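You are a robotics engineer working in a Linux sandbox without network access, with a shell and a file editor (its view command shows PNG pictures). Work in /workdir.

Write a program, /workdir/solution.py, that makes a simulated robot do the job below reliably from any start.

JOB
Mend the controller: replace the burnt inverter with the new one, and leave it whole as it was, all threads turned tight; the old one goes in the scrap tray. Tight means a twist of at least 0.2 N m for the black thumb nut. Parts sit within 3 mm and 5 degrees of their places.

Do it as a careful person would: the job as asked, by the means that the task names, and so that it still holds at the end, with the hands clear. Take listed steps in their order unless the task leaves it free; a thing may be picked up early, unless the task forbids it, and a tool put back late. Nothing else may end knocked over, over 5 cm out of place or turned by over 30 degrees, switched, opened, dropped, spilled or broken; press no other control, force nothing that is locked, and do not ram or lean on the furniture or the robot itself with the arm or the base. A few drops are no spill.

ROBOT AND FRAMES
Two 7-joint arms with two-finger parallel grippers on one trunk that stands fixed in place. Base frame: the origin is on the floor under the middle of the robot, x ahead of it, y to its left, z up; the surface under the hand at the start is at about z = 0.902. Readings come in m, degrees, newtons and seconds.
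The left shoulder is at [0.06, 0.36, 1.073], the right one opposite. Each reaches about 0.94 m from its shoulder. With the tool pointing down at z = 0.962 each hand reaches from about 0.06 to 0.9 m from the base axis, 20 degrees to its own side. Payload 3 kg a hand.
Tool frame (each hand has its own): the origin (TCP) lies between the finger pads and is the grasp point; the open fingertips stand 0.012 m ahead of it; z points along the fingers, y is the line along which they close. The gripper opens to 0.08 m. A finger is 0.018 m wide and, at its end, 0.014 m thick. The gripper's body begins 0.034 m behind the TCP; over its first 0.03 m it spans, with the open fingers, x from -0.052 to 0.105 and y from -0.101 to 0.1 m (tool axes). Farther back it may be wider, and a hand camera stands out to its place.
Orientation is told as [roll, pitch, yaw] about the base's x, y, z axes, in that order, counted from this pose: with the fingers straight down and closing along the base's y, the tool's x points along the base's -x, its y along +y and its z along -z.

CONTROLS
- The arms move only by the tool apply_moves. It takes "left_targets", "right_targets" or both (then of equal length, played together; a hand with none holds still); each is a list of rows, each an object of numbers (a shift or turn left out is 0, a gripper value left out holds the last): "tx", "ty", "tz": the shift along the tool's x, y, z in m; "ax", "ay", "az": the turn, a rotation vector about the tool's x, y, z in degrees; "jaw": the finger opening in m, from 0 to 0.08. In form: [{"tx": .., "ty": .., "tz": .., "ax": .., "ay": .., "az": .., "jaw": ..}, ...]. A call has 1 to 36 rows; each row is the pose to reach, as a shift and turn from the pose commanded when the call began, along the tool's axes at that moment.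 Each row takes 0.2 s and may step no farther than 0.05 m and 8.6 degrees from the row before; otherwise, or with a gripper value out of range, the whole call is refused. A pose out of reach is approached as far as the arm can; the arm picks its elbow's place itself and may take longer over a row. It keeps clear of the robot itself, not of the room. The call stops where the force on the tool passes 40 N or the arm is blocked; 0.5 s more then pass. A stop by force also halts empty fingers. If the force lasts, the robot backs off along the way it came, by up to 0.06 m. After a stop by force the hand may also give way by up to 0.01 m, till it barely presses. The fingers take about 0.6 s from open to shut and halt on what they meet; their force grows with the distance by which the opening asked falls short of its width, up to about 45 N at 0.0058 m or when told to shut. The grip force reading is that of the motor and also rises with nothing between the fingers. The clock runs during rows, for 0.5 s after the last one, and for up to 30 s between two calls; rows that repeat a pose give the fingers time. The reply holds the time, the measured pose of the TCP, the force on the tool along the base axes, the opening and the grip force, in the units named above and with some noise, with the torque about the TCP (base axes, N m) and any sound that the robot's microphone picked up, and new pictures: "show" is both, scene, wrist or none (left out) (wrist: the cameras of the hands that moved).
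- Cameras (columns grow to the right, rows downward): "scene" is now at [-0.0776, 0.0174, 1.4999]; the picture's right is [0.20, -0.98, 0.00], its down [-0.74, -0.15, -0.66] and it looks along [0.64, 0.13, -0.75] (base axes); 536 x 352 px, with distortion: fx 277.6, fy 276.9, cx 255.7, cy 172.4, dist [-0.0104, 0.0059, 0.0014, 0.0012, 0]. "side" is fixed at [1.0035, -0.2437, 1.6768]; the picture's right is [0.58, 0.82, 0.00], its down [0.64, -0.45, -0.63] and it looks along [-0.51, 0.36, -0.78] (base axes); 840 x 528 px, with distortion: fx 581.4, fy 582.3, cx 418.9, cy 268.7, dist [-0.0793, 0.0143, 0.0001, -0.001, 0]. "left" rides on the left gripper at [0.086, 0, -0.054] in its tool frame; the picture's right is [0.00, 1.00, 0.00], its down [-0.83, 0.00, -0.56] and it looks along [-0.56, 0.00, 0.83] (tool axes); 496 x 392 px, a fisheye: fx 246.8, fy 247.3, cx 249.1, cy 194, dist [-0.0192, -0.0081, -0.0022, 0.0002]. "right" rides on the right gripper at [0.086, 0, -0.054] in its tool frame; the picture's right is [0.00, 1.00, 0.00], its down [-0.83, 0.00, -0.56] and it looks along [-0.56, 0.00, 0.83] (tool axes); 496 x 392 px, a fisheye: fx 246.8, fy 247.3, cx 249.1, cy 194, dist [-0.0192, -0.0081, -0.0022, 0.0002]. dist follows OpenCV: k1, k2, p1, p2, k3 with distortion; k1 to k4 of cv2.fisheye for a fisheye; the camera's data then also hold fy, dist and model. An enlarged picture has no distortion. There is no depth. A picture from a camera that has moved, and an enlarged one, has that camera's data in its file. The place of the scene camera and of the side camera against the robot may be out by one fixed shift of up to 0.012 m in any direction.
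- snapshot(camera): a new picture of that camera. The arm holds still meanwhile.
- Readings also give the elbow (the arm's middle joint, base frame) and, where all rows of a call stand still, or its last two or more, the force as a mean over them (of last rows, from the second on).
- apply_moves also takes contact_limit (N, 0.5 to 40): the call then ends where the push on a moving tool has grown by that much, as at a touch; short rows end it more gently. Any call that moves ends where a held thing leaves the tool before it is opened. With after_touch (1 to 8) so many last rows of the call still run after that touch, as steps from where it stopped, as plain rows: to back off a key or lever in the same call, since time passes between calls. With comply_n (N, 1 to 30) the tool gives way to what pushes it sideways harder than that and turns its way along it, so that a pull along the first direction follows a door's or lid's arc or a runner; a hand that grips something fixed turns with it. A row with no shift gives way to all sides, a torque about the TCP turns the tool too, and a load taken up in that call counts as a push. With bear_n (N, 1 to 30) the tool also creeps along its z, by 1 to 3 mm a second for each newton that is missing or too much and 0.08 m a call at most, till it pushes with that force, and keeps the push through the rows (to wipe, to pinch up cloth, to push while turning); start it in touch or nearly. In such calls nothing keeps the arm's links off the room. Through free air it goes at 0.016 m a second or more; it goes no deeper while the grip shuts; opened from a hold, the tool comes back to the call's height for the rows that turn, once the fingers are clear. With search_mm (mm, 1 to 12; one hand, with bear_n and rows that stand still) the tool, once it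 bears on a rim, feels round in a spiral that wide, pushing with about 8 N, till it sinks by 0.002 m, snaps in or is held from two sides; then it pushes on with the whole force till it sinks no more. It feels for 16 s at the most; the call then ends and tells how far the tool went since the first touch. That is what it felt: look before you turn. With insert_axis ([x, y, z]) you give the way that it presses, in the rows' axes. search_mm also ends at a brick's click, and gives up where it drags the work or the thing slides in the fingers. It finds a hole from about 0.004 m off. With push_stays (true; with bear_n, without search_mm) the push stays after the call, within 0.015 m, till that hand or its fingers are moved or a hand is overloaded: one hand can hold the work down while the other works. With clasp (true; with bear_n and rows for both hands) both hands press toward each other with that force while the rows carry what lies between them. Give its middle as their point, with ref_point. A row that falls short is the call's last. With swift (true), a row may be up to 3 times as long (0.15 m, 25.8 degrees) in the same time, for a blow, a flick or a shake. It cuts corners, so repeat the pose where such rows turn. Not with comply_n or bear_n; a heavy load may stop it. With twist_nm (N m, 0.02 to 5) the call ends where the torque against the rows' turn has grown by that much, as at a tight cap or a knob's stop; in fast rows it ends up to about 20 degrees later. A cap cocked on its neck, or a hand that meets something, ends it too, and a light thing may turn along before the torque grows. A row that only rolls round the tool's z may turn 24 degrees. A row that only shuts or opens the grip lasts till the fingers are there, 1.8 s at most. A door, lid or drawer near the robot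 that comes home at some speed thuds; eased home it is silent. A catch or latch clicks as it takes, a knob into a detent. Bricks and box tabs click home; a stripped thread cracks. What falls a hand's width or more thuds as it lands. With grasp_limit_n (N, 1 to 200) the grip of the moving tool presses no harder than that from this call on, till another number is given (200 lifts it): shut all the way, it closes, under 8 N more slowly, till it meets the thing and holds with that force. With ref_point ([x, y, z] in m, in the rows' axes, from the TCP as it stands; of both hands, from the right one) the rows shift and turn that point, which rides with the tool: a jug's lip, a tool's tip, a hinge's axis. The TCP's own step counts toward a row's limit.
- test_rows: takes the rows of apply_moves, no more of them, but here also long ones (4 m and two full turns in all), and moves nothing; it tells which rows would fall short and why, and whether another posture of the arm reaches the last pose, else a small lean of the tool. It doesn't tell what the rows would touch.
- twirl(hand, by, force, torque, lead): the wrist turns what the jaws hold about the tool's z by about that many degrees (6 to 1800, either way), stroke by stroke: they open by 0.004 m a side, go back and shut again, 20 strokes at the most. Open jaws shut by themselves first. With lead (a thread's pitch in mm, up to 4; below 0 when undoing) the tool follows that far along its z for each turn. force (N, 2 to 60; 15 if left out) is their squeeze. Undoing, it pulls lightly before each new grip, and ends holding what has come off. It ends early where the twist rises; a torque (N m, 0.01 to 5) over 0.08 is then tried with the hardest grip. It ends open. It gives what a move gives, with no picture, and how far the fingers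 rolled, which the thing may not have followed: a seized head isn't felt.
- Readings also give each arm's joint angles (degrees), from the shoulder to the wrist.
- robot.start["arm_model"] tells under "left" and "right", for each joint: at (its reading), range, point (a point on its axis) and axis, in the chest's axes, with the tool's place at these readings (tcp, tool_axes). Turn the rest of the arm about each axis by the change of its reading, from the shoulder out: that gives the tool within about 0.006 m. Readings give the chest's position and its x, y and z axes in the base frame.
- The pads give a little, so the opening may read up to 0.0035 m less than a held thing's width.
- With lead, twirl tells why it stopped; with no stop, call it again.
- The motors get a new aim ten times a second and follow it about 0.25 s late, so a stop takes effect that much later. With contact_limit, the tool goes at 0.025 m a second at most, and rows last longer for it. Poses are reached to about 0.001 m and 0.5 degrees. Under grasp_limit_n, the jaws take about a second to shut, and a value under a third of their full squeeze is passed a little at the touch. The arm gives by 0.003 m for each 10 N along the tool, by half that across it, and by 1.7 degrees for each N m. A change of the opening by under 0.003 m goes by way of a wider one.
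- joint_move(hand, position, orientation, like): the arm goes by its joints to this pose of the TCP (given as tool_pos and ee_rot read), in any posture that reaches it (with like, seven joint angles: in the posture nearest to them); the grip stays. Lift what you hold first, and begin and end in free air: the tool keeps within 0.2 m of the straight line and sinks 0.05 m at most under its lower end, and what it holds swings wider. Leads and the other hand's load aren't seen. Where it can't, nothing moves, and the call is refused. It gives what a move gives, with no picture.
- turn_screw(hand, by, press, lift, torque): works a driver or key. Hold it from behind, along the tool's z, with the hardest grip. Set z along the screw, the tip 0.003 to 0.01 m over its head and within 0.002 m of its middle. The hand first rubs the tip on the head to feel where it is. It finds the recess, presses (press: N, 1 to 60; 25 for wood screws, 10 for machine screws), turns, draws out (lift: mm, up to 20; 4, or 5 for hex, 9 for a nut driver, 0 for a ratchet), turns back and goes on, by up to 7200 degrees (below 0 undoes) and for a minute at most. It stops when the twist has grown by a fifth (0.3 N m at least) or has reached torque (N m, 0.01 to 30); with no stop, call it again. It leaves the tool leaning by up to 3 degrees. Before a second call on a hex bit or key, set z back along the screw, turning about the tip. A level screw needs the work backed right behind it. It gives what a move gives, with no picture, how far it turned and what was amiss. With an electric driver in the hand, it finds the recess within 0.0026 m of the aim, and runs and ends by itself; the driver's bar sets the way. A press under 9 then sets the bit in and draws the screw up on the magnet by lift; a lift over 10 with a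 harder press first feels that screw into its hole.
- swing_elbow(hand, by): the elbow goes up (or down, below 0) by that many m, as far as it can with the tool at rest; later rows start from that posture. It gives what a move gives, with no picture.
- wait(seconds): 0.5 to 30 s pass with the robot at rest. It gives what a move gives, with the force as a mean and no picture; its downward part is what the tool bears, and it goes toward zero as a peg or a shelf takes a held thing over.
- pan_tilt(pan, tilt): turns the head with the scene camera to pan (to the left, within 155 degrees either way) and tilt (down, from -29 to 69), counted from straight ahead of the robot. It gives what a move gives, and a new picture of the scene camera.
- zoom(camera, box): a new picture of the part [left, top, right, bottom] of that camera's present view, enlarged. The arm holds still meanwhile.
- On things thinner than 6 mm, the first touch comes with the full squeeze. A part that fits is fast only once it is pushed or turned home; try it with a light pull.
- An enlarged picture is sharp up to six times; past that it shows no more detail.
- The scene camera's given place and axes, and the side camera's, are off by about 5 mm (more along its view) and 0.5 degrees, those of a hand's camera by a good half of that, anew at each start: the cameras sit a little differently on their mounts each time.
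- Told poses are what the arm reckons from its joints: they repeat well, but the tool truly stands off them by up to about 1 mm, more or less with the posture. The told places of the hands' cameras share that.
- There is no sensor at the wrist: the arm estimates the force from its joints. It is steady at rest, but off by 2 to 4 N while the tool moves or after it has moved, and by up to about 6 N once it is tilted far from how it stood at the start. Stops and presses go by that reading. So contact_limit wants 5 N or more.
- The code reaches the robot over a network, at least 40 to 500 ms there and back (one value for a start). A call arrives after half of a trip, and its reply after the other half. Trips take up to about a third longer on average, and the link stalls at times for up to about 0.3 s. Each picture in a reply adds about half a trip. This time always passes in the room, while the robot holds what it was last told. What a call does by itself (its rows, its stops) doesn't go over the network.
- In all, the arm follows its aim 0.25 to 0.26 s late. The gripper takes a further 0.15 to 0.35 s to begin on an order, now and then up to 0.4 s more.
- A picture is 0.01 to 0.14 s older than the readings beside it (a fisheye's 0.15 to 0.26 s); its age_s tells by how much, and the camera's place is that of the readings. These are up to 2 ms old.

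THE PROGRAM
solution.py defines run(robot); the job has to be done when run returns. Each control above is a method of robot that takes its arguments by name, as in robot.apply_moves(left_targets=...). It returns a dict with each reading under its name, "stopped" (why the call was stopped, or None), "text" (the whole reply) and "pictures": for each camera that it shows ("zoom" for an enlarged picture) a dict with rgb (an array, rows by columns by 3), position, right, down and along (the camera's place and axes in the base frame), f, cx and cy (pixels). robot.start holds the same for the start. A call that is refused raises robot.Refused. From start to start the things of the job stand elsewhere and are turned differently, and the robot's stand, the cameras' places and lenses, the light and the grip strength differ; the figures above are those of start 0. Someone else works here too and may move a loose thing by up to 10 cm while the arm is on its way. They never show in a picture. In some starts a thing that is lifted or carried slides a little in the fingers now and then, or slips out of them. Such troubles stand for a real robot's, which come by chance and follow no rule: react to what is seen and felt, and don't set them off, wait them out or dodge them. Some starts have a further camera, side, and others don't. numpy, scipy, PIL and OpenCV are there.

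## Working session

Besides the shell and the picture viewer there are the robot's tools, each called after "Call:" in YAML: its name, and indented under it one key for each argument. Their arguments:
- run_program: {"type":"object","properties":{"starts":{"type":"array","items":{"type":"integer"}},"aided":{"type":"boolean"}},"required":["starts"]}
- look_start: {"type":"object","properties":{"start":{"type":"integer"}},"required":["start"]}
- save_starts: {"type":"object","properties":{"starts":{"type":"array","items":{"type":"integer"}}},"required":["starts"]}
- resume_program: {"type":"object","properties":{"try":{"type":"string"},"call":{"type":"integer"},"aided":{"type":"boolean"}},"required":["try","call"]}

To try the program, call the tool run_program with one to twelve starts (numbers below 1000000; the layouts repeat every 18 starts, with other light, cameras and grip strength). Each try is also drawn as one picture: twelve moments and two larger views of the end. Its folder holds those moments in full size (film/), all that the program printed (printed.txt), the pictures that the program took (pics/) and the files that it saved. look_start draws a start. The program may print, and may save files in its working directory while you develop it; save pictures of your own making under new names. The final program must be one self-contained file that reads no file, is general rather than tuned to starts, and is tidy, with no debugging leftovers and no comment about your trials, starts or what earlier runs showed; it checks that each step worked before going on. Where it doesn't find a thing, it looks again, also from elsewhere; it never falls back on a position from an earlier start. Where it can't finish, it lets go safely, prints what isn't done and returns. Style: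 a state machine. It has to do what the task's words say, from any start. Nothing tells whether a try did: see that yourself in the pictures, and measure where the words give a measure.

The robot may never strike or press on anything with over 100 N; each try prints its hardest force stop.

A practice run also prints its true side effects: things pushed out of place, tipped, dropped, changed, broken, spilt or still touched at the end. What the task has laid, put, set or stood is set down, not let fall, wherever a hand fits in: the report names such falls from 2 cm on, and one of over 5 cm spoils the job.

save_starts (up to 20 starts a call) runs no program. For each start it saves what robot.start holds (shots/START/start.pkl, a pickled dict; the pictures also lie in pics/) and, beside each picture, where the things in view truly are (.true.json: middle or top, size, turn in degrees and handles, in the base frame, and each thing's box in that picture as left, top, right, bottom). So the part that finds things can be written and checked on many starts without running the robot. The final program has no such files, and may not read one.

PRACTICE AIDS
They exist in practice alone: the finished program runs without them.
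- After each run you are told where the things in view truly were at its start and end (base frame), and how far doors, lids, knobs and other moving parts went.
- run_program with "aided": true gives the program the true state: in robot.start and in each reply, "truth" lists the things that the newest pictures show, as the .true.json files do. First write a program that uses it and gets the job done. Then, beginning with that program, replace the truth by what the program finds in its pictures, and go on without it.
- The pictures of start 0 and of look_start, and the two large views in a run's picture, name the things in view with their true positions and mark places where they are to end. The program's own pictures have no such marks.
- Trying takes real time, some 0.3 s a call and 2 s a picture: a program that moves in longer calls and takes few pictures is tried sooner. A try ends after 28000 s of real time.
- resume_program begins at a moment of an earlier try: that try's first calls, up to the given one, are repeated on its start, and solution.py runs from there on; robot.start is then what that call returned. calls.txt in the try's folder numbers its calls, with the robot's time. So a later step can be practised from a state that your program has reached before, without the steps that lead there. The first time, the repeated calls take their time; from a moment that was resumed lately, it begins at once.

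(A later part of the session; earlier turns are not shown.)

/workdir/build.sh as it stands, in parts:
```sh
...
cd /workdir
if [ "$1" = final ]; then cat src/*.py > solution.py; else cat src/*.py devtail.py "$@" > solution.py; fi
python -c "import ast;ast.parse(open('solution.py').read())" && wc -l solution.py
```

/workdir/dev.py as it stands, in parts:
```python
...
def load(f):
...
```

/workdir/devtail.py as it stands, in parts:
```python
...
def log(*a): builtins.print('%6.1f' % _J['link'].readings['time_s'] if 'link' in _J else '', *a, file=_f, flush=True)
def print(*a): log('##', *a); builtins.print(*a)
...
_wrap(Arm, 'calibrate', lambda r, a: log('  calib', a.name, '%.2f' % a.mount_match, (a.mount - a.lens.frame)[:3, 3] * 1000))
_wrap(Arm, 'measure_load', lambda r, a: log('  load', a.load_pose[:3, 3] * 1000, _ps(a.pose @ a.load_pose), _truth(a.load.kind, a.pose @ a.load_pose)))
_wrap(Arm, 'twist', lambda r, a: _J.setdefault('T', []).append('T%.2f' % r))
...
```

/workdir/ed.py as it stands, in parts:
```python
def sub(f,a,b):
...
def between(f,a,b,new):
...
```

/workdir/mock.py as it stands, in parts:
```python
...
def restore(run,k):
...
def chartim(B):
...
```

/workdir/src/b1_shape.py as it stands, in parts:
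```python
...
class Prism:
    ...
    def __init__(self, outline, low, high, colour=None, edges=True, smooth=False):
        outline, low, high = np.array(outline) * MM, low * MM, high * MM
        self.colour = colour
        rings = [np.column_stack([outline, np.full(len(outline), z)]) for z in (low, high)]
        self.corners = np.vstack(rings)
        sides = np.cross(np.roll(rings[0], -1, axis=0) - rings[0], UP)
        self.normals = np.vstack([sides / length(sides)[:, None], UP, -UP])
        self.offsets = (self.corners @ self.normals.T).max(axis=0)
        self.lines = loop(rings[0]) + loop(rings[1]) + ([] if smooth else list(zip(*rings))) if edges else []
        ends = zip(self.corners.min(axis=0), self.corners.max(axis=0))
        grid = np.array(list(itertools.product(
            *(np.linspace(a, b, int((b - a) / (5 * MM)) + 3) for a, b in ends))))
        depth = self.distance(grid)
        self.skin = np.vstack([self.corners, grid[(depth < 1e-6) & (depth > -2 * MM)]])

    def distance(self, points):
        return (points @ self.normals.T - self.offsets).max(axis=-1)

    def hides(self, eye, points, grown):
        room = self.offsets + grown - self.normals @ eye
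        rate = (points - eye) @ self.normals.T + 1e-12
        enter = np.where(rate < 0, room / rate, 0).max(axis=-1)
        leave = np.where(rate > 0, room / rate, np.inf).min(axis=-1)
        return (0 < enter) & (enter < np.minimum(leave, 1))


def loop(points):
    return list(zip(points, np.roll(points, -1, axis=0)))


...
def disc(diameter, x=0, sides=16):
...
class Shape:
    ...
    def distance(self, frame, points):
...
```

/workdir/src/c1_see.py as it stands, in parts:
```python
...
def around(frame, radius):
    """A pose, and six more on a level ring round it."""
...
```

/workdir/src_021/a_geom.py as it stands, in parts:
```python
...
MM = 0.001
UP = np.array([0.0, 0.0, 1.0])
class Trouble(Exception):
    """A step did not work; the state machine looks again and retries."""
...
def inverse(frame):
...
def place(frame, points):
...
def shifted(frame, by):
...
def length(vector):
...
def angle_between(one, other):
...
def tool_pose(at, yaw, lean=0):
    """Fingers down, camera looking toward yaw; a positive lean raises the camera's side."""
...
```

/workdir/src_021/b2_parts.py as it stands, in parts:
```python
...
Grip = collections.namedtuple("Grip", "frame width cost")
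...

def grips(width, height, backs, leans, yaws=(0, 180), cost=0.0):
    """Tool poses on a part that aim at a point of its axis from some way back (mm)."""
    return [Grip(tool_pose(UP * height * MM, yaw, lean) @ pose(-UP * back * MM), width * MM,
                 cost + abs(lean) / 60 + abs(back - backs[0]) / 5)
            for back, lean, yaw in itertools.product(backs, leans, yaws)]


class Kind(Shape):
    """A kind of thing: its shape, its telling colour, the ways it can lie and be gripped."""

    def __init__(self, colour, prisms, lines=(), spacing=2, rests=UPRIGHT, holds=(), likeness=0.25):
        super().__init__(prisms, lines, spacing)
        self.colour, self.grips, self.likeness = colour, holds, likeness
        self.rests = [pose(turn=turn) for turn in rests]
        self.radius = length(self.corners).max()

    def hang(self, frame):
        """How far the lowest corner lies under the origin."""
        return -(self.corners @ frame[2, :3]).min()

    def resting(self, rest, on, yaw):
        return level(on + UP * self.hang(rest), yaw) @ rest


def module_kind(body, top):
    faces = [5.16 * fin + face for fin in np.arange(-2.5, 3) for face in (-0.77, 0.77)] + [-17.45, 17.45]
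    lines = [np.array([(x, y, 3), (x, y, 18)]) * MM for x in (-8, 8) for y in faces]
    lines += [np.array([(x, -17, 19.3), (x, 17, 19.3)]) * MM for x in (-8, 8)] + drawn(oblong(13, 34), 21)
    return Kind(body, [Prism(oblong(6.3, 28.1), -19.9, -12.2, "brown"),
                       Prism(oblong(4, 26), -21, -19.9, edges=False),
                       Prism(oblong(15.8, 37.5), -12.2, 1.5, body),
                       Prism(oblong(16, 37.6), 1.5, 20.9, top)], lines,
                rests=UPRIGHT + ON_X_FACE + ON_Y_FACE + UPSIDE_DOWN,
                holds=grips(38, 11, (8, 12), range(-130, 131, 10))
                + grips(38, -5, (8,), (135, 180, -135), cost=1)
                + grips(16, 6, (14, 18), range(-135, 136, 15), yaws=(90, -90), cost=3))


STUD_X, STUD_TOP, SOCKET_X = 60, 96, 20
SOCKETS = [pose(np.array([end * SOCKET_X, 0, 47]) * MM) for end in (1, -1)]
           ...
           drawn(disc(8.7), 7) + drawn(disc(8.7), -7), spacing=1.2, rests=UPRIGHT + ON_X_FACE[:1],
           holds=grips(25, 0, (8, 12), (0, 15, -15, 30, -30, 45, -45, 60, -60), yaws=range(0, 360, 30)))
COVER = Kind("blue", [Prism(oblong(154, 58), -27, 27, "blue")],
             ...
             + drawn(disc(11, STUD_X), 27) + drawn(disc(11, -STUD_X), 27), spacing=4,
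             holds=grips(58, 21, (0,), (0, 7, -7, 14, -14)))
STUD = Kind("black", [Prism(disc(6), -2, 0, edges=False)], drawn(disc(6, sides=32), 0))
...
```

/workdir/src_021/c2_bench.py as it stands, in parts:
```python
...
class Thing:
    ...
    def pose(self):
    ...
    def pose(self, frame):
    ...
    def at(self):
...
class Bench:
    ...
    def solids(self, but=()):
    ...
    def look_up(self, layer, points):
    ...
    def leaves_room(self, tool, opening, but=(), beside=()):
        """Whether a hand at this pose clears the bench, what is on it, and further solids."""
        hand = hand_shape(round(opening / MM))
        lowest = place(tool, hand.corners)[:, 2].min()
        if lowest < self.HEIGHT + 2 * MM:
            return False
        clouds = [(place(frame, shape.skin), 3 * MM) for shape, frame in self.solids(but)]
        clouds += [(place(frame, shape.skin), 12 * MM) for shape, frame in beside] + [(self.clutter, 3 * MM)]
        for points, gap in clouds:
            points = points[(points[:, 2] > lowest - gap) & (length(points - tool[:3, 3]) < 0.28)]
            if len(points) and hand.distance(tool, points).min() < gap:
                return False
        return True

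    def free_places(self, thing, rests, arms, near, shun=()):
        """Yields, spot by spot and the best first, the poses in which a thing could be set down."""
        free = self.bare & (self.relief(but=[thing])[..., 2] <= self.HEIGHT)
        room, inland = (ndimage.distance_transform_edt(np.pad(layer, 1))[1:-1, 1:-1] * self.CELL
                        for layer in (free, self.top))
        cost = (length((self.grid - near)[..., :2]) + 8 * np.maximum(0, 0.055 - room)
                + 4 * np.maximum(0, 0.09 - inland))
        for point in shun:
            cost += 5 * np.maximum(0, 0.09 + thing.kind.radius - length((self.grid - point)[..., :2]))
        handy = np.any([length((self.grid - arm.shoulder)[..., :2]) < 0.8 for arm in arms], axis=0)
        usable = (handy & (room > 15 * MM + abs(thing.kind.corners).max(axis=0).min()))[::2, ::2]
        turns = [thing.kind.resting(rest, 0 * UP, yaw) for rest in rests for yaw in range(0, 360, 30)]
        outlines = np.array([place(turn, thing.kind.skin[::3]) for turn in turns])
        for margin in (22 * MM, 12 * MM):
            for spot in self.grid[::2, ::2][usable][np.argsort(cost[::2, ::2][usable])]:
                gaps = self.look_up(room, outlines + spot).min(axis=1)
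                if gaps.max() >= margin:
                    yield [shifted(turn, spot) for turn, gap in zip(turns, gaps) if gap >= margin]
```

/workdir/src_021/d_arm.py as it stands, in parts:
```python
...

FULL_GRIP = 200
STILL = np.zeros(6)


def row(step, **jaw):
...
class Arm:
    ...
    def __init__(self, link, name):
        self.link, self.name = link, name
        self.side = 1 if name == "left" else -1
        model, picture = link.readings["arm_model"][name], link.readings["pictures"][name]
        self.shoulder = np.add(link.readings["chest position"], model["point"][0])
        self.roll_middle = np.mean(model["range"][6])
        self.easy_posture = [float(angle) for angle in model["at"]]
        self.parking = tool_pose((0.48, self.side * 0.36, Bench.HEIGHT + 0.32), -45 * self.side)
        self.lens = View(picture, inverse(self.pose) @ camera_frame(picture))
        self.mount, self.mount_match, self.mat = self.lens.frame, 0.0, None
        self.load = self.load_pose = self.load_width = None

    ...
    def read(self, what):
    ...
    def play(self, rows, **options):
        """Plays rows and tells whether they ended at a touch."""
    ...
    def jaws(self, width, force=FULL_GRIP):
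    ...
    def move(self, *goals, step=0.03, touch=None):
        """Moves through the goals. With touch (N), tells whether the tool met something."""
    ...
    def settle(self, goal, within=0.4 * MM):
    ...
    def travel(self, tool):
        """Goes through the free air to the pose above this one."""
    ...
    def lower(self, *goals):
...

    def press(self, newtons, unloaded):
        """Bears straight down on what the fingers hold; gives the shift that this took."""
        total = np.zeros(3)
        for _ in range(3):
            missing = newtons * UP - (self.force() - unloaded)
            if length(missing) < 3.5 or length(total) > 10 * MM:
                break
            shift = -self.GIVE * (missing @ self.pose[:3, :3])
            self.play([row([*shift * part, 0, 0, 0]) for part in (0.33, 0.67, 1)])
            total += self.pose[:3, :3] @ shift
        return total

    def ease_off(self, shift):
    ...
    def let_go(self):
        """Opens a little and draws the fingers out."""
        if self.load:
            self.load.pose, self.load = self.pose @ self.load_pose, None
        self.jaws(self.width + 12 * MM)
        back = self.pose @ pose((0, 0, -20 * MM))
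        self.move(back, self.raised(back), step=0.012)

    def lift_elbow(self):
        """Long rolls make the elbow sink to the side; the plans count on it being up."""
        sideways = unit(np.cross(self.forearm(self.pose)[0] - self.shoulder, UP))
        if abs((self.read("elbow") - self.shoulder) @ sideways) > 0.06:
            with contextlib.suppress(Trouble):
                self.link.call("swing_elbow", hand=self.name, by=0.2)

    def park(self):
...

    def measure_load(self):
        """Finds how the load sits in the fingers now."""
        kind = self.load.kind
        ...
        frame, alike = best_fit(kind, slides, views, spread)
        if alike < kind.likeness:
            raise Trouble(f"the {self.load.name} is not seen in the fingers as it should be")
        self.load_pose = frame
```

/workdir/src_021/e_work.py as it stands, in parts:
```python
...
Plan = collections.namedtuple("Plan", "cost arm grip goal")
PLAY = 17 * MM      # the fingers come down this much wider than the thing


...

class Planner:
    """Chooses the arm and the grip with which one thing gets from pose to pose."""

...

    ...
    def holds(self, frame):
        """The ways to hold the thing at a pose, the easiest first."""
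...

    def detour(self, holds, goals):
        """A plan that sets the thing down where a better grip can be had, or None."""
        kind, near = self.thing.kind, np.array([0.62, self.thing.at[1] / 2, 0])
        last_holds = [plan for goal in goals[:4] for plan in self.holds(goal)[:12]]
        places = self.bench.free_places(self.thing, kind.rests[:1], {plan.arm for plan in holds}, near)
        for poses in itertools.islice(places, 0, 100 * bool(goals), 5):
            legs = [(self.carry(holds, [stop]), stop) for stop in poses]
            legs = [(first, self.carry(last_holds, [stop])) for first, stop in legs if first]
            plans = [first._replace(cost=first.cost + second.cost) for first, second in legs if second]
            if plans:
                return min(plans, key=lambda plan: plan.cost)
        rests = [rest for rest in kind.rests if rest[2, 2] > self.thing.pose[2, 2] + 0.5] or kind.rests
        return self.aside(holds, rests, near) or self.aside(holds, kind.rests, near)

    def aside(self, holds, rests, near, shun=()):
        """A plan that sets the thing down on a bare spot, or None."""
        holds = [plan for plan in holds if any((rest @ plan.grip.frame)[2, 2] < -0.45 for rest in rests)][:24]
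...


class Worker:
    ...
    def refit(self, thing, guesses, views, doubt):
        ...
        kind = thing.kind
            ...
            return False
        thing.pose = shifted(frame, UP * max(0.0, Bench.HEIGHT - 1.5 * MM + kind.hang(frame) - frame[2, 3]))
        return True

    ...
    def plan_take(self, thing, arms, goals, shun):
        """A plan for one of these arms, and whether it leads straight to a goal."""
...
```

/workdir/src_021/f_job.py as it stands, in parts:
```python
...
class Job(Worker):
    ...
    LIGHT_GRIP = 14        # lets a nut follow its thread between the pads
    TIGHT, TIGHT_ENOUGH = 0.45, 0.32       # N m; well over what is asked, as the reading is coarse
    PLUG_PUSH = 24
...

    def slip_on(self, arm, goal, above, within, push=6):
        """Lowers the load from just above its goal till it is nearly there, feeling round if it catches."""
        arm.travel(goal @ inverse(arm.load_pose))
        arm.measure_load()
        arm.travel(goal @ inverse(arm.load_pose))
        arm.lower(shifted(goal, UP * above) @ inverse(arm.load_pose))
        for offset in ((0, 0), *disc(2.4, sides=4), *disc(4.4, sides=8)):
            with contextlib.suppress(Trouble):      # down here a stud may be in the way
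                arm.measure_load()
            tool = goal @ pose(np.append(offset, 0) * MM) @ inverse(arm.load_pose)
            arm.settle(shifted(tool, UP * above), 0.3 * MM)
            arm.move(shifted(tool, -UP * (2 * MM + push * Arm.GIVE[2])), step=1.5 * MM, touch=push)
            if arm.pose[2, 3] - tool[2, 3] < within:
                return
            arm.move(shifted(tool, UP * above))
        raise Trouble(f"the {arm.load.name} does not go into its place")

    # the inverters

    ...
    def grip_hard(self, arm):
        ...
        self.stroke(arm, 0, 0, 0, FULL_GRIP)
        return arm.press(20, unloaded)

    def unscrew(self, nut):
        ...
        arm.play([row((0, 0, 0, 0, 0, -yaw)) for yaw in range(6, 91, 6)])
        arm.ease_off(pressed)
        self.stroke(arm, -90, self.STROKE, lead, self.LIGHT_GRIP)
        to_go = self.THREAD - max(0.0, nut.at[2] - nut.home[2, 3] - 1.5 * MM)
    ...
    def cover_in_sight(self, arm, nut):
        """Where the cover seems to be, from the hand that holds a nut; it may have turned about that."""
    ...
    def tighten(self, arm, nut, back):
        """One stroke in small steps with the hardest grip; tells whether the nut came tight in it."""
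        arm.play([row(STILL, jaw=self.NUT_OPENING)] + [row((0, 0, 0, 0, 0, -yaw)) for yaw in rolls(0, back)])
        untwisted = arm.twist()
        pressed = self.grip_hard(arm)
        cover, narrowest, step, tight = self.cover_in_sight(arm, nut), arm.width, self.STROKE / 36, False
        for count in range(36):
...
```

View /workdir/v/m.png

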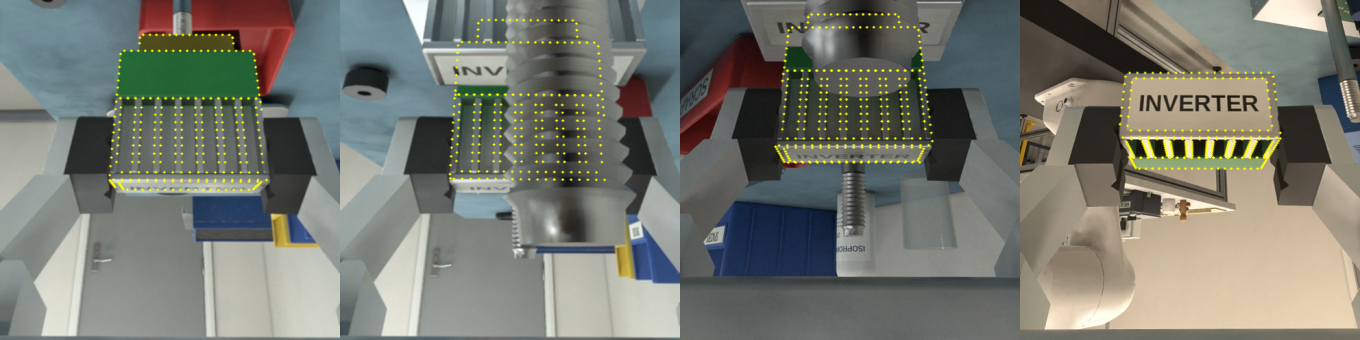

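```bash
cd /workdir && cat > e2.py <<'E'
from ed import *
# in-hand measure
sub('d_arm.py','''    def measure_load(self):
        """Finds how the load sits in the fingers now."""''','''    def measure_load(self, least_likeness):
        """Finds how the load sits in the fingers now; tells whether it was seen that well."""''')
sub('d_arm.py','''        if alike < kind.likeness:
            raise Trouble(f"the {self.load.name} is not seen in the fingers as it should be")
        self.load_pose = frame
''','''        if alike >= least_likeness:
            self.load_pose = frame
        return alike >= least_likeness
''')
sub('d_arm.py','''        self.easy_posture = [float(angle) for angle in model["at"]]
''','')
sub('d_arm.py','''    def press(self, newtons, unloaded):''','''    def push_down(self, goal, within, newtons):
        """Pushes the load down to nearly a goal, rubbing it in a small circle where it catches."""
        for radius in (0.7 * MM, 1.3 * MM, None):
            self.move(shifted(goal, -UP * (2 * MM + newtons * self.GIVE[2])), step=1.5 * MM, touch=newtons)
            height = self.pose[2, 3] - goal[2, 3]
            if height < within or not radius:
                return height < within
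            circle = around(shifted(goal, UP * (height - 1.5 * MM)), radius)
            self.move(*circle, *circle[1::-1], step=0.5 * MM)

    def press(self, newtons, unloaded):''')
sub('e_work.py','''        with contextlib.suppress(Trouble):
            arm.measure_load()
        tool = goal''','''        arm.measure_load(arm.load.kind.likeness)
        tool = goal''')
between('f_job.py','    def slip_on(','    # the inverters','''    def slip_on(self, arm, goal, above, within, push=6):
        """Lowers the load from just above its goal till it is nearly there, trying round about if need be."""
        arm.travel(goal @ inverse(arm.load_pose))
        if not arm.measure_load(arm.load.kind.likeness):
            raise Trouble(f"the {arm.load.name} is not seen in the fingers as it should be")
        arm.travel(goal @ inverse(arm.load_pose))
        arm.lower(shifted(goal, UP * above) @ inverse(arm.load_pose))
        for offset in ((0, 0), *disc(3.2, sides=6)):
            arm.measure_load(0.4)       # down here a stud may be in the way
            tool = goal @ pose(np.append(offset, 0) * MM) @ inverse(arm.load_pose)
            arm.settle(shifted(tool, UP * above), 0.3 * MM)
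            if arm.push_down(tool, within, push):
                return
            arm.move(shifted(tool, UP * above))
        raise Trouble(f"the {arm.load.name} does not go into its place")

''')
# tighten
between('f_job.py','        cover, narrowest, step, tight =','        arm.ease_off(pressed)\n        return tight','''        cover, narrowest, step = self.cover_in_sight(arm, nut), arm.width, self.STROKE / 36
        twists, tight = [0.0, 0.0], False
        while not tight and len(twists) < 38:
            arm.play([row((0, 0, self.PITCH * step / 360, 0, 0, step))])
            twists.append(arm.read("moment")[2] - untwisted)
            twist, narrowest = (twists[-2] + max(twists[-3], twists[-1])) / 2, min(narrowest, arm.width)
            tight = twist > self.TIGHT or twist > self.TIGHT_ENOUGH and (
                arm.width > narrowest + 0.6 * MM or angle_between(cover, self.cover_in_sight(arm, nut)) > 2.5)
''')
sub('f_job.py','''        """One stroke in small steps with the hardest grip; tells whether the nut came tight in it."""''','''        """One stroke in small steps with the hardest grip; tells whether the nut came tight in it.

        The lower twist has to do once the nut's corners wedge the pads apart, or the cover turns along.
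        """''')
sub('f_job.py','TIGHT, TIGHT_ENOUGH = 0.45, 0.32 ','TIGHT, TIGHT_ENOUGH = 0.5, 0.3   ')
sub('f_job.py','return arm.press(20, unloaded)','return arm.press(18, unloaded)')
# regrasp search
between('e_work.py','    def detour(','    def aside(','''    def detour(self, holds, goals):
        """A plan that sets the thing down on the way to a grip that suits a goal, or None."""
        kind, near = self.thing.kind, np.array([0.62, self.thing.at[1] / 2, 0])
        last_holds = [plan for goal in goals[:4] for plan in self.holds(goal)]
        for rests, spots in ((kind.rests[:1], 60), (kind.rests, 30)):
            places = self.bench.free_places(self.thing, rests, {plan.arm for plan in holds}, near)
            for poses in itertools.islice(places, 0, spots, 10):
                stops, onward = [self.holds(stop) for stop in poses], last_holds
                for _ in range(3):
                    onward = [plan._replace(cost=plan.cost + way_on.cost) for stop in stops
                              if (way_on := joined(stop, onward)) for plan in stop]
                    if plan := joined(holds, onward):
                        return plan
        return self.aside(holds, kind.rests, near)

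''')
sub('e_work.py','''class Planner:''','''def joined(starts, ends):
    """The easiest of the end plans whose arm and grip a start plan shares, or None."""
    costs = {(plan.arm, id(plan.grip)): plan.cost for plan in starts}
    plans = [plan._replace(cost=plan.cost + costs[key]) for plan in ends if (key := (plan.arm, id(plan.grip))) in costs]
    return min(plans, key=lambda plan: plan.cost, default=None)


class Planner:''')
sub('b2_parts.py','''                + grips(38, -5, (8,), (135, 180, -135), cost=1)''','''                + grips(38, 3, (12, 15), (-60, -50, -40, -30, 30, 40, 50, 60))
                + grips(38, -5, (8,), (135, 180, -135), cost=1)''')
sub('e_work.py','''Bench.HEIGHT - 1.5 * MM + kind.hang(frame)''','''Bench.HEIGHT - 1.5 * MM + kind.hang(frame)''')
sub('c2_bench.py','if lowest < self.HEIGHT + 2 * MM:','if lowest < self.HEIGHT + MM:')
sub('devtail.py',"lambda r, a: log('  load', a.load_pose","lambda r, a, *x: log('  load', r, a.load_pose")
E
python e2.py && ./build.sh && cat > t6.py <<'E'
from mock import *
import time,sys
rng=np.random.default_rng(1)
def chain(J,t,goals):
    out=[];t0=time.time()
    for k in range(5):
        p,d=J.plan_take(t,J.arms,goals,())
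        if not p: out.append('NONE'); break
        L=lambda F:np.degrees(np.arccos(-(F@p.grip.frame)[2,2]))
        out.append('%s w%.0f %.0f>%.0f t%.0f'%(p.arm.name[0],p.grip.width*1000,L(t.pose),L(p.goal),np.degrees(np.arccos(np.clip(p.goal[2,2],-1,1)))))
        if d: break
        t.pose=p.goal
    return ' | '.join(out)+'  %.0fs'%(time.time()-t0)
if __name__=='__main__':
    J=restore('021_start35',6); print(chain(J,J.spare,[J.spare.home]))
    for s in (1,4,6,8,10,11,12,14,15,16,21,35):
      for r in (1,rng.integers(2,6)):
        J=restore(f'021_start{s}',6); t=J.spare
        t.pose=t.kind.resting(t.kind.rests[r],np.array([*t.at[:2],.902]),rng.uniform(0,360)); print(s,r,t.at[:2],chain(J,t,[t.home]),flush=True)
E
python t6.py
```

```text
1666 solution.py
l w38 40>40 t90 | l w38 30>60 t0 | l w38 0>0 t0  26s
1 1 [0.74 0.14] NONE  0s
1 3 [0.74 0.14] l w16 15>15 t90 | r w16 60>30 t0 | r w38 0>0 t0  32s
4 1 [0.59 0.17] l w38 0>0 t90 | l w38 30>60 t0 | r w38 0>0 t0  33s
4 4 [0.59 0.17] l w16 60>30 t0 | r w38 0>0 t0  5s
6 1 [ 0.78 -0.02] NONE  0s
6 5 [ 0.78 -0.02] NONE  0s
8 1 [0.55 0.19] r w38 30>60 t0 | l w38 0>0 t0  10s
8 3 [0.55 0.19] l w16 15>15 t90 | l w16 15>15 t90 | l w16 15>15 t90 | l w16 15>15 t90 | l w16 15>15 t90  132s
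10 1 [0.8  0.09] l w38 20>20 t90 | l w38 30>60 t0 | r w38 0>0 t0  36s
10 5 [0.8  0.09] l w16 45>45 t180 | l w38 0>0 t180 | l w38 0>0 t180 | l w38 0>0 t180 | l w38 0>0 t180  266s
Still running in the background as job /tmp/bash_jobs.1000/914b708c3448 (pid 4898).
```

```bash
cd /workdir && kill -- -$(cat /tmp/bash_jobs.1000/914b708c3448/pid); cat > t7.py <<'E'
from t6 import *
import cProfile,pstats
J=restore('021_start8',6); t=J.spare
t.pose=t.kind.resting(t.kind.rests[3],np.array([*t.at[:2],.902]),40)
P=Planner(J.bench,t,itertools.product(J.arms,t.kind.grips))
pl=J.bench.free_places(t,t.kind.rests,J.arms,np.array([.62,t.at[1]/2,0]))
pr=cProfile.Profile(); pr.enable()
for poses in itertools.islice(pl,0,30,10):
    print(poses[0][:3,3],len(poses))
    S=[P.holds(p) for p in poses]; print([len(s) for s in S])
pr.disable(); pstats.Stats(pr).sort_stats('cumtime').print_stats(10)
J=restore('021_start6',6); t=J.spare; print(len(J.bench.clutter), [ (k.name,ps(k.pose)) for k in J.bench.things if k.pose is not None])
for r in (1,5):
  print([len(Planner(J.bench,t,itertools.product(J.arms,t.kind.grips)).holds(t.kind.resting(t.kind.rests[r],np.array([*t.at[:2],.902]),y))) for y in range(0,360,30)])
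E
python t7.py | cut -c1-260
```

```text
[0.75 0.1  0.92] 72
[5, 11, 5, 3, 7, 5, 5, 11, 5, 3, 7, 5, 0, 2, 3, 0, 0, 0, 2, 2, 0, 0, 0, 0, 2, 2, 0, 0, 0, 0, 0, 2, 3, 0, 0, 0, 0, 0, 0, 4, 4, 2, 0, 0, 0, 0, 6, 2, 0, 0, 0, 0, 6, 2, 0, 0, 0, 4, 4, 2, 1, 1, 0, 0, 0, 0, 1, 1, 0, 0, 0, 0]
[0.76 0.08 0.92] 72
[9, 23, 8, 7, 15, 5, 9, 23, 8, 7, 15, 5, 4, 10, 2, 0, 0, 0, 0, 9, 1, 0, 0, 0, 0, 9, 1, 0, 0, 0, 4, 10, 2, 0, 0, 0, 0, 0, 0, 4, 10, 2, 0, 0, 0, 6, 14, 4, 0, 0, 0, 6, 14, 4, 0, 0, 0, 4, 10, 2, 1, 1, 0, 0, 0, 0, 1, 1, 0, 0, 0, 0]
[0.73 0.11 0.92] 56
[2, 8, 14, 0, 9, 8, 2, 8, 14, 0, 9, 8, 2, 0, 4, 0, 4, 0, 2, 0, 0, 0, 4, 0, 8, 4, 0, 0, 0, 0, 4, 4, 0, 0, 0, 0, 4, 4, 0, 0, 4, 0, 8, 4, 0, 1, 1, 0, 0, 0, 0, 1, 1, 0, 0, 0]
         5390067 function calls (5372352 primitive calls) in 18.681 seconds

   Ordered by: cumulative time
   List reduced from 192 to 10 due to restriction <10>

   ncalls  tottime  percall  cumtime  percall filename:lineno(function)
      200    0.071    0.000   18.658    0.093 /workdir/src/e_work.py:34(holds)
  355/277    0.002    0.000   15.562    0.056 {built-in method builtins.sorted}
      746    0.026    0.000   15.559    0.021 /workdir/src/e_work.py:37(<genexpr>)
     7540    0.040    0.000   15.534    0.002 /workdir/src/e_work.py:28(has_room)
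     6724    0.633    0.000   15.479    0.002 /workdir/src/c2_bench.py:118(leaves_room)
    15828    0.081    0.000   13.231    0.001 /workdir/src/b1_shape.py:64(distance)
   205803    2.718    0.000   12.677    0.000 /workdir/src/b1_shape.py:21(distance)
   588573   11.038    0.000   11.038    0.000 {method 'reduce' of 'numpy.ufunc' objects}
   205912    0.068    0.000    9.959    0.000 {method 'max' of 'numpy.ndarray' objects}


16529 [('controller', '(691.3 46.8 900.6 y87.7 t0.0)'), ('cover', '(589.5 289.7 927.8 y89.6 t0.1)'), ('thumb nut', '(590.2 139.7 908.9 y-0.7 t0.3)'), ('thumb nut', '(590.7 -89.7 907.9 y180.0 t0.2)'), ('burnt inverter', '(711.5 -144.4 926.3 y89.5 t0.3)'), ('sou
[6, 0, 2, 1, 0, 8, 8, 0, 0, 2, 0, 6]
[0, 0, 0, 0, 0, 0, 0, 0, 0, 0, 0, 0]
```

```bash
cd /workdir && cat > t7.py <<'E'
from mock import *
ims=[chartim(restore(f'021_start{s}',6).bench) for s in (1,4,6,8,10,11,12,14,15)]
cv2.imwrite('v/m.png',np.vstack([np.hstack(ims[i:i+3]) for i in (0,3,6)])[...,::-1])
E
python t7.py
```

```text
(no output)
```

View /workdir/v/m.png

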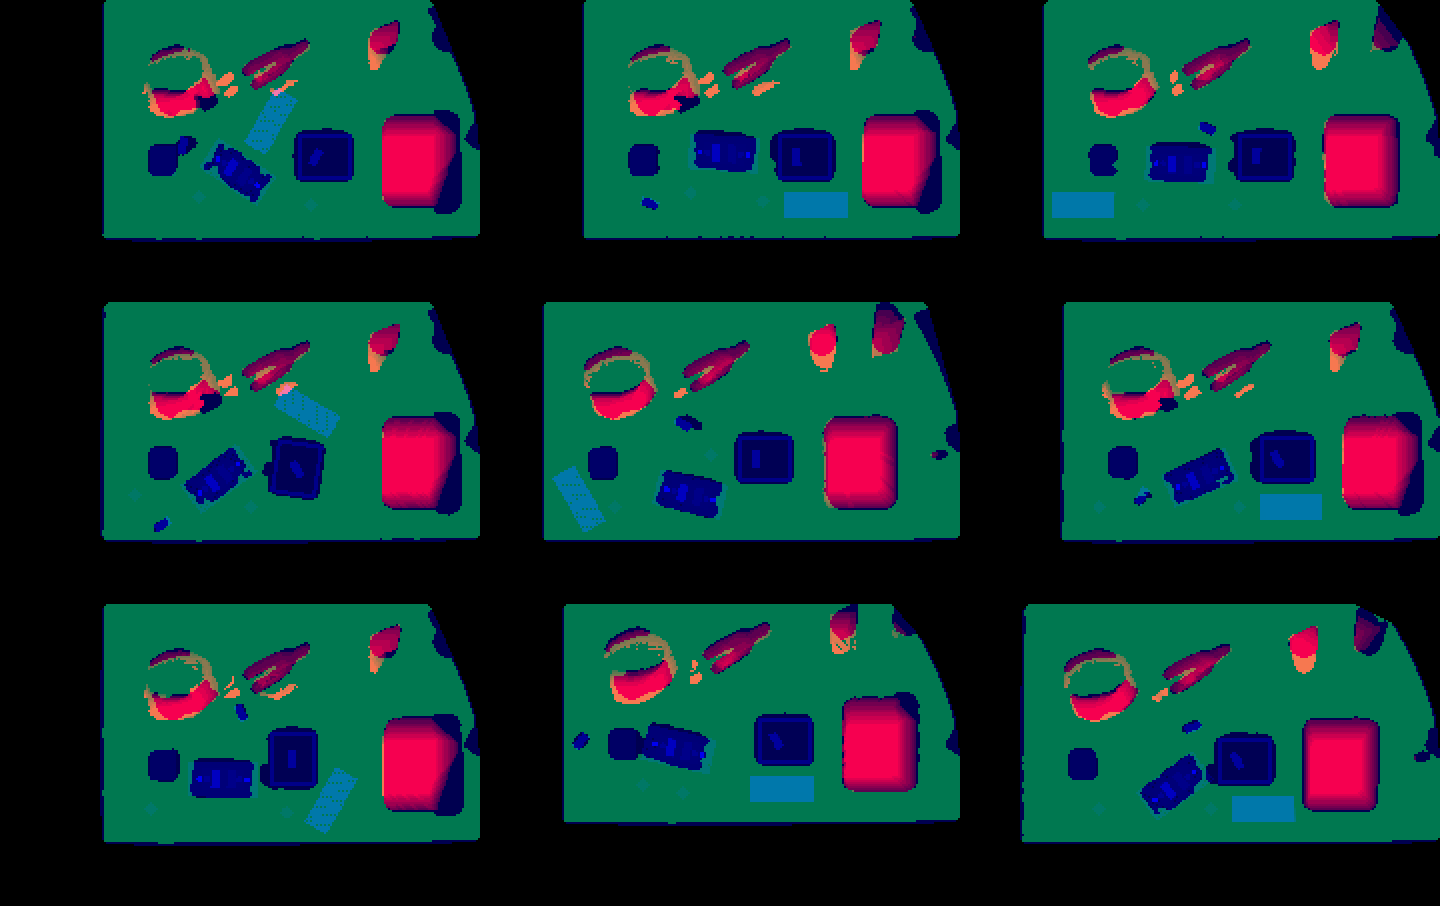

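View /workdir/runs/021_start35/film.png

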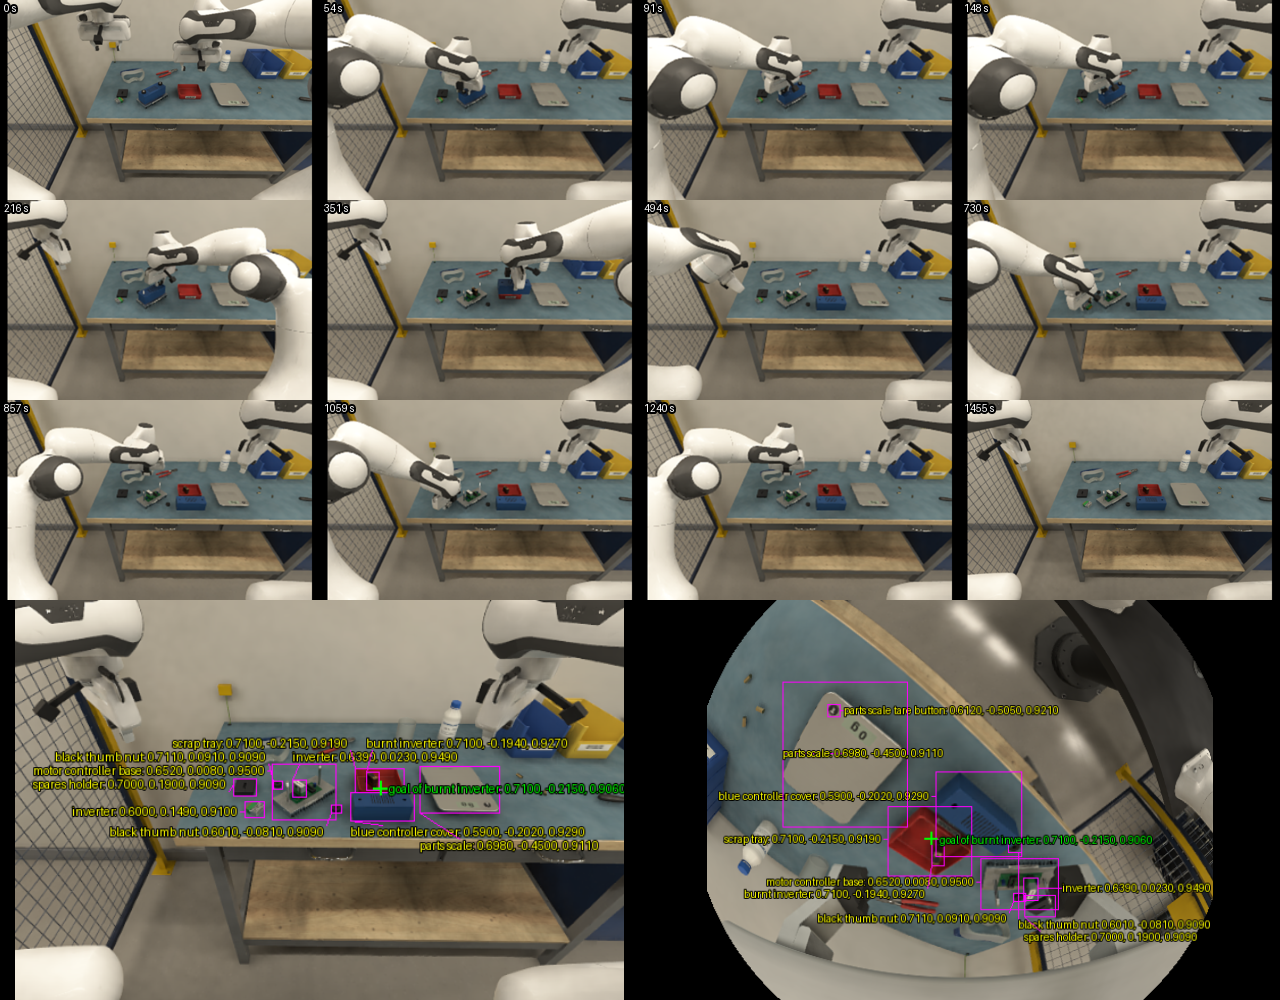

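```bash
cd /workdir && cat > e3.py <<'E'
from ed import *
sub('b1_shape.py','''        self.offsets = (self.corners @ self.normals.T).max(axis=0)
''','''        self.offsets = (self.normals @ self.corners.T).max(axis=1, keepdims=True)
''')
between('b1_shape.py','    def distance(self, points):','def loop(','''    def distance(self, points):
        return (self.normals @ points.T - self.offsets).max(axis=0)

    def hides(self, eye, points, grown):
        room = self.offsets + grown - self.normals @ eye[:, None]
        rate = self.normals @ (points - eye).T + 1e-12
        enter = np.where(rate < 0, room / rate, 0).max(axis=0)
        leave = np.where(rate > 0, room / rate, np.inf).min(axis=0)
        return (0 < enter) & (enter < np.minimum(leave, 1))


''')
between('b2_parts.py','def grips(','class Kind(','''def grips(width, aim, backs, leans, yaws=(0, 180), roll=0, cost=0.0):
    """Tool poses on a part that aim at a point of it from some way back (mm)."""
    point = pose(np.multiply(aim, MM), (roll, 0, 0))
    return [Grip(point @ tool_pose((0, 0, 0), yaw, lean) @ pose(-UP * back * MM), width * MM,
                 cost + abs(lean) / 60 + abs(back - backs[0]) / 5)
            for back, lean, yaw in itertools.product(backs, leans, yaws)]


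def both_ways(*angles):
    return sorted({way * angle for angle in angles for way in (1, -1)})


''')
between('b2_parts.py','                holds=grips(38, 11','STUD_X, STUD_TOP','''                holds=grips(38, (0, 0, 11), (8, 12), range(-130, 131, 10))
                + grips(38, (0, 0, 3), (12, 15), both_ways(30, 40, 50, 60))
                + grips(38, (0, 0, -2), (12, 15), both_ways(120, 135, 150, 180), cost=1)
                + grips(16, (0, 0, 6), (14, 18), range(-135, 136, 15), yaws=(90, -90), cost=3)
                + grips(42, (0, 0, 0), (12, 15), both_ways(45, 60, 75, 90, 105, 120, 135), roll=90, cost=3))


''')
sub('b2_parts.py','grips(25, 0, (8, 12), (0, 15, -15, 30, -30, 45, -45, 60, -60), yaws','grips(25, (0, 0, 0), (8, 12), range(-60, 61, 15), yaws')
sub('b2_parts.py','grips(58, 21, (0,), (0, 7, -7, 14, -14))','grips(58, (0, 0, 21), (0,), both_ways(0, 7, 14))')
between('e_work.py','    def detour(','    def aside(','''    def detour(self, holds, goals):
        """A plan that sets the thing down on the way to a grip that suits a goal, or None."""
        kind, near = self.thing.kind, np.array([0.6, self.thing.at[1] / 2, 0])
        last_holds = [plan for goal in goals[:4] for plan in self.holds(goal)]
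        for rests, regrips in ((kind.rests[:1], 1), (kind.rests, 3)):
            places = self.bench.free_places(self.thing, rests, {plan.arm for plan in holds}, near, spacing=0.06)
            for poses in itertools.islice(places, 8):
                stops, onward = [self.holds(stop) for stop in poses], last_holds
                for _ in range(regrips):
                    onward = [plan._replace(cost=plan.cost + way_on.cost) for stop in stops
                              if (way_on := joined(stop, onward)) for plan in stop]
                    if plan := joined(holds, onward):
                        return plan
        return self.aside(holds, kind.rests, near)

''')
sub('c2_bench.py','def free_places(self, thing, rests, arms, near, shun=()):','def free_places(self, thing, rests, arms, near, shun=(), spacing=0.0):')
sub('c2_bench.py','''        for margin in (22 * MM, 12 * MM):
''','''        offered = np.zeros((0, 3))
        for margin in (22 * MM, 12 * MM):
''')
sub('c2_bench.py','''                if gaps.max() >= margin:
''','''                if gaps.max() >= margin and (length(offered - spot) >= spacing).all():
                    offered = np.vstack([offered, spot])
''')
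sub('e_work.py','PLAY = 17 * MM      # the fingers come down this much wider than the thing\n','')
sub('d_arm.py','FULL_GRIP = 200\n','FULL_GRIP = 200\nPLAY = 13 * MM      # the fingers come and go this much wider than the thing\n')
sub('d_arm.py','self.jaws(self.width + 12 * MM)','self.jaws(self.width + PLAY)')
E
python e3.py && ./build.sh && cat > t8.py <<'E'
from t6 import *
def drop(J,t,r,R=.16):
    B=J.bench
    while 1:
        at=np.array([*(J.base.at[:2]+rng.uniform(-R,R,2)),.902]); F=t.kind.resting(t.kind.rests[r],at,rng.uniform(0,360)); pts=place(F,t.kind.skin)
        if all(k.distance(f,pts).min()>0 for k,f in B.solids([t])) and B.look_up(B.top,pts).all() and length((B.clutter-at)[:,:2]).min()>.03: t.pose=F; return
if __name__=='__main__':
  J=restore('021_start35',6); print(chain(J,J.spare,[J.spare.home]))
  for s in (1,4,6,8,10,11,12,14,15,16,21,35):
    for r in (1,2,rng.integers(3,6)):
        J=restore(f'021_start{s}',6); t=J.spare; drop(J,t,r); print(s,r,t.at[:2],chain(J,t,[t.home]),flush=True)
E
OMP_NUM_THREADS=1 timeout 560 python t8.py
```

```text
1674 solution.py
l w38 40>40 t90 | l w38 30>60 t0 | l w38 0>0 t0  14s
1 1 [ 0.56 -0.03] l w42 0>0 t90 | l w38 30>60 t0 | r w38 0>0 t0  18s
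1 2 [0.56 0.15] r w38 0>0 t90 | r w38 30>60 t0 | l w38 0>0 t0  17s
1 4 [0.55 0.04] l w42 60>30 t90 | r w38 30>60 t0 | r w38 0>0 t0  17s
4 1 [0.76 0.12] l w38 10>10 t90 | l w38 30>60 t0 | r w38 0>0 t0  18s
4 2 [0.76 0.1 ] NONE  0s
4 4 [0.64 0.1 ] l w16 0>0 t90 | l w16 60>30 t0 | r w38 0>0 t0  19s
6 1 [ 0.77 -0.07] r w42 0>0 t90 | r w38 30>60 t0 | l w38 0>0 t0  19s
6 2 [ 0.79 -0.05] r w38 10>10 t90 | r w38 30>60 t0 | l w38 0>0 t0  18s
6 5 [ 0.62 -0.04] r w38 0>0 t180 | l w38 60>30 t90 | r w38 0>0 t90 | r w38 30>60 t0 | l w38 0>0 t0  49s
8 1 [0.76 0.2 ] NONE  0s
8 2 [0.57 0.16] l w38 30>60 t0 | l w38 0>0 t0  3s
8 4 [ 0.76 -0.06] NONE  0s
10 1 [0.74 0.11] l w38 10>10 t90 | l w38 30>60 t0 | r w38 0>0 t0  19s
10 2 [ 0.78 -0.01] r w38 20>20 t90 | r w38 30>60 t0 | r w38 10>10 t0  18s
10 5 [0.65 0.18] l w38 0>0 t180 | l w38 0>0 t180 | l w38 60>30 t90 | l w38 0>0 t90 | l w38 30>60 t0  127s
11 1 [ 0.54 -0.1 ] l w38 0>0 t90 | l w38 30>60 t0 | r w38 0>0 t0  13s
11 2 [ 0.6  -0.06] r w38 10>10 t90 | r w38 30>60 t0 | r w38 0>0 t0  15s
11 3 [0.75 0.03] l w16 15>15 t90 | l w16 60>30 t0 | r w38 0>0 t0  15s
12 1 [ 0.57 -0.08] l w42 0>0 t90 | r w38 30>60 t0 | r w38 0>0 t0  15s
12 2 [ 0.76 -0.03] r w38 20>20 t90 | l w38 30>60 t0 | l w38 0>0 t0  14s
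12 5 [0.54 0.11] l w38 60>30 t90 | r w38 10>10 t90 | r w38 30>60 t0 | l w38 0>0 t0  27s
14 1 [ 0.74 -0.05] r w42 0>0 t90 | r w38 30>60 t0 | l w38 0>0 t0  12s
14 2 [0.58 0.04] r w38 30>60 t0 | l w38 0>0 t0  2s
14 5 [0.66 0.21] l w38 60>30 t90 | r w38 30>60 t0 | l w38 0>0 t0  20s
15 1 [0.68 0.18] l w42 15>15 t90 | l w38 30>60 t0 | l w38 10>10 t0  17s
15 2 [ 0.79 -0.05] r w38 10>10 t90 | r w42 30>30 t90 | l w38 30>60 t0 | l w38 20>20 t0  28s
15 3 [0.53 0.13] l w16 0>0 t90 | l w16 60>30 t0 | l w38 0>0 t0  19s
```

```bash
cd /workdir && for r in 021_start16 019_start3; do grep -B9 -A22 "slipped out" runs/$r/log.txt | grep -v -E "calib|TRAY|HOLDER|NUT|settle" | sed -E 's/q\[[^]]*\]//' | cut -c1-135; echo; done
```

```text
 700.2   travel l (521.4 -140.9 1043.3 y-90.8 t0.5)  w49.2 F[-1.1  0.8 -0.7]
 702.0   travel l (590.7 -140.2 1023.4 y-90.4 t0.6)  w49.2 F[-0.1 -0.4  0. ]
 702.0    fit#96 COVER n7 v2 (590.4 -140.7 928.5 y89.7 t0.5) like 0.72 err [-0.55 -0.66 -0.49] yaw -90.0 tilt 0
 702.0    fit#97 COVER n1 v2 (590.4 -140.7 928.5 y89.7 t0.5) like 0.72 err [-0.55 -0.66 -0.49] yaw -90.0 tilt 0
 706.4   travel l (590.6 -140.2 1023.1 y-90.4 t0.6)  w75.2 F[-1.  -1.   0.5]
 710.4   lower l (590.8 -141.2 950.2 y-90.4 t0.6)  w75.2 F[-0.1  0.3  0.6]
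 715.7   seize l (589.6 -140.4 949.2 y-90.4 t0.5)  w57.6 F[-4.4  1.1 -1.3]
 718.1    stop: stopped in row 10 (left hand): the held thing left the tool; the commanded pose is now the
 718.1 ## put the cover on: the cover slipped out of the fingers
 720.9   let_go l (589.9 -140.0 1057.2 y-90.3 t0.7)  w12.0 F[ 0.1 -1.  -0.7]
 727.0   elbow left [0.0019, 0.4021, 1.392] [18.7, -26.3, -14.7, 122.2, -6.8, 83.1, -39.0]
 730.6   travel l (760.3 211.7 1201.8 y-124.9 t14.7)  w79.6 F[-0.7 -1.   1.1]
 734.3   travel r (759.7 -209.7 1202.2 y125.0 t14.8)  w80.0 F[ 0.   0.1 -0.3]
 737.0   travel l (560.0 260.1 1220.1 y-80.1 t10.0)  w79.6 F[-0.8  1.5  0.7]
 739.7   travel r (560.1 -260.3 1221.7 y80.0 t10.1)  w80.0 F[ 0.9  0.7 -0.3]
 739.7    fit#98 BASE n7 v2 (650.5 134.2 902.2 y71.1 t0.0) like 0.57 err [ 0.53 -1.78  0.25] yaw -109.0 tilt 0
 739.7    fit#99 COVER n7 v2 (636.6 138.5 950.3 y71.3 t0.0) like 0.04 err [ 45.56 277.47  21.31] yaw -90.0 tilt 0
 739.7    fit#100 COVER n1 v2 (636.6 138.5 950.3 y71.3 t0.0) like 0.04 err [ 45.56 277.47  21.31] yaw -90.0 tilt 0
 739.7    fit#107 COVER n9 v2 (591.8 -140.4 930.6 y90.4 t0.0) like 0.62 err [ 0.76 -1.4   1.6 ] yaw -90.0 tilt 0
 739.7    fit#108 COVER n1 v2 (591.8 -140.4 930.6 y90.4 t0.0) like 0.62 err [ 0.76 -1.4   1.6 ] yaw -90.0 tilt 0
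 739.7 STATE put the cover on cpu 108

 269.7   travel l (645.8 -51.8 1042.7 y-87.4 t0.0)  w36.9 F[-0.3  0.6 -0.4]
 271.4   travel l (646.3 18.9 1023.7 y-87.3 t0.1)  w36.9 F[-0.4 -1.1 -0.9]
 271.4    fit#15 COVER n1 v2 (644.8 17.0 952.2 y92.7 t0.0) like 0.76 err [-0.21 -1.02 -0.79] yaw -88.0 tilt 0
 274.0   travel l (645.0 16.6 1022.5 y-86.8 t0.0)  w74.9 F[-0.9  1.  -0.9]
 277.2   lower l (644.3 17.4 973.5 y-87.3 t0.0)  w74.9 F[0.  0.2 0. ]
 282.5   seize l (644.7 17.3 974.1 y-87.3 t0.0)  w57.7 F[-1.3  1.1  0.6]
 289.7    >> heard: thud
 289.7    stop: stopped in row 16 (left hand): the held thing left the tool; the commanded pose is now the
 289.7 ## take the cover off: the cover slipped out of the fingers
 292.4   let_go l (610.8 280.2 1080.0 y-0.2 t0.1)  w12.0 F[-0.3  1.2 -0.7]
 301.0   travel l (759.9 209.8 1201.5 y-125.1 t15.1)  w80.1 F[-0.3  1.6 -0.4]
 306.4   travel r (759.8 -209.6 1201.6 y124.9 t15.0)  w80.1 F[0.1 0.6 1.1]
 309.1   travel l (559.5 259.5 1222.9 y-79.8 t9.9)  w80.1 F[ 0.2  0.1 -1.2]
 311.8   travel r (560.1 -260.9 1221.7 y80.4 t10.0)  w80.1 F[0.9 1.2 0.9]
 311.8    fit#16 BASE n1 v2 (645.3 16.7 903.1 y92.7 t0.0) like 0.43 err [ 0.32 -1.29  1.07] yaw -87.0 tilt 0
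 311.8    fit#17 COVER n1 v2 (651.3 18.4 953.6 y91.7 t0.0) like 0.02 err [  41.27 -262.59   24.65] yaw 1.0 tilt 0
 311.8    fit#18 COVER n1 v2 (651.3 18.7 953.0 y92.0 t0.8) like 0.03 err [  41.29 -262.25   23.97] yaw 1.0 tilt 0
 311.8    fit#19 MODULE n1 v2 (748.3 121.1 922.6 y39.2 t0.0) like 0.50 err [ 0.27 -0.86 -0.43] yaw 38.0 tilt 0
 311.8    fit#20 MODULE n1 v2 (748.3 121.7 922.6 y39.1 t2.2) like 0.57 err [ 0.27 -0.29 -0.42] yaw 38.0 tilt 0
 311.8    fit#27 COVER n9 v2 (610.1 278.7 930.0 y-178.8 t0.0) like 0.66 err [ 0.13 -2.32  1.01] yaw 1.0 tilt 0
 311.8    fit#28 COVER n1 v2 (610.1 278.7 930.0 y-178.8 t0.0) like 0.66 err [ 0.13 -2.32  1.01] yaw 1.0 tilt 0
```

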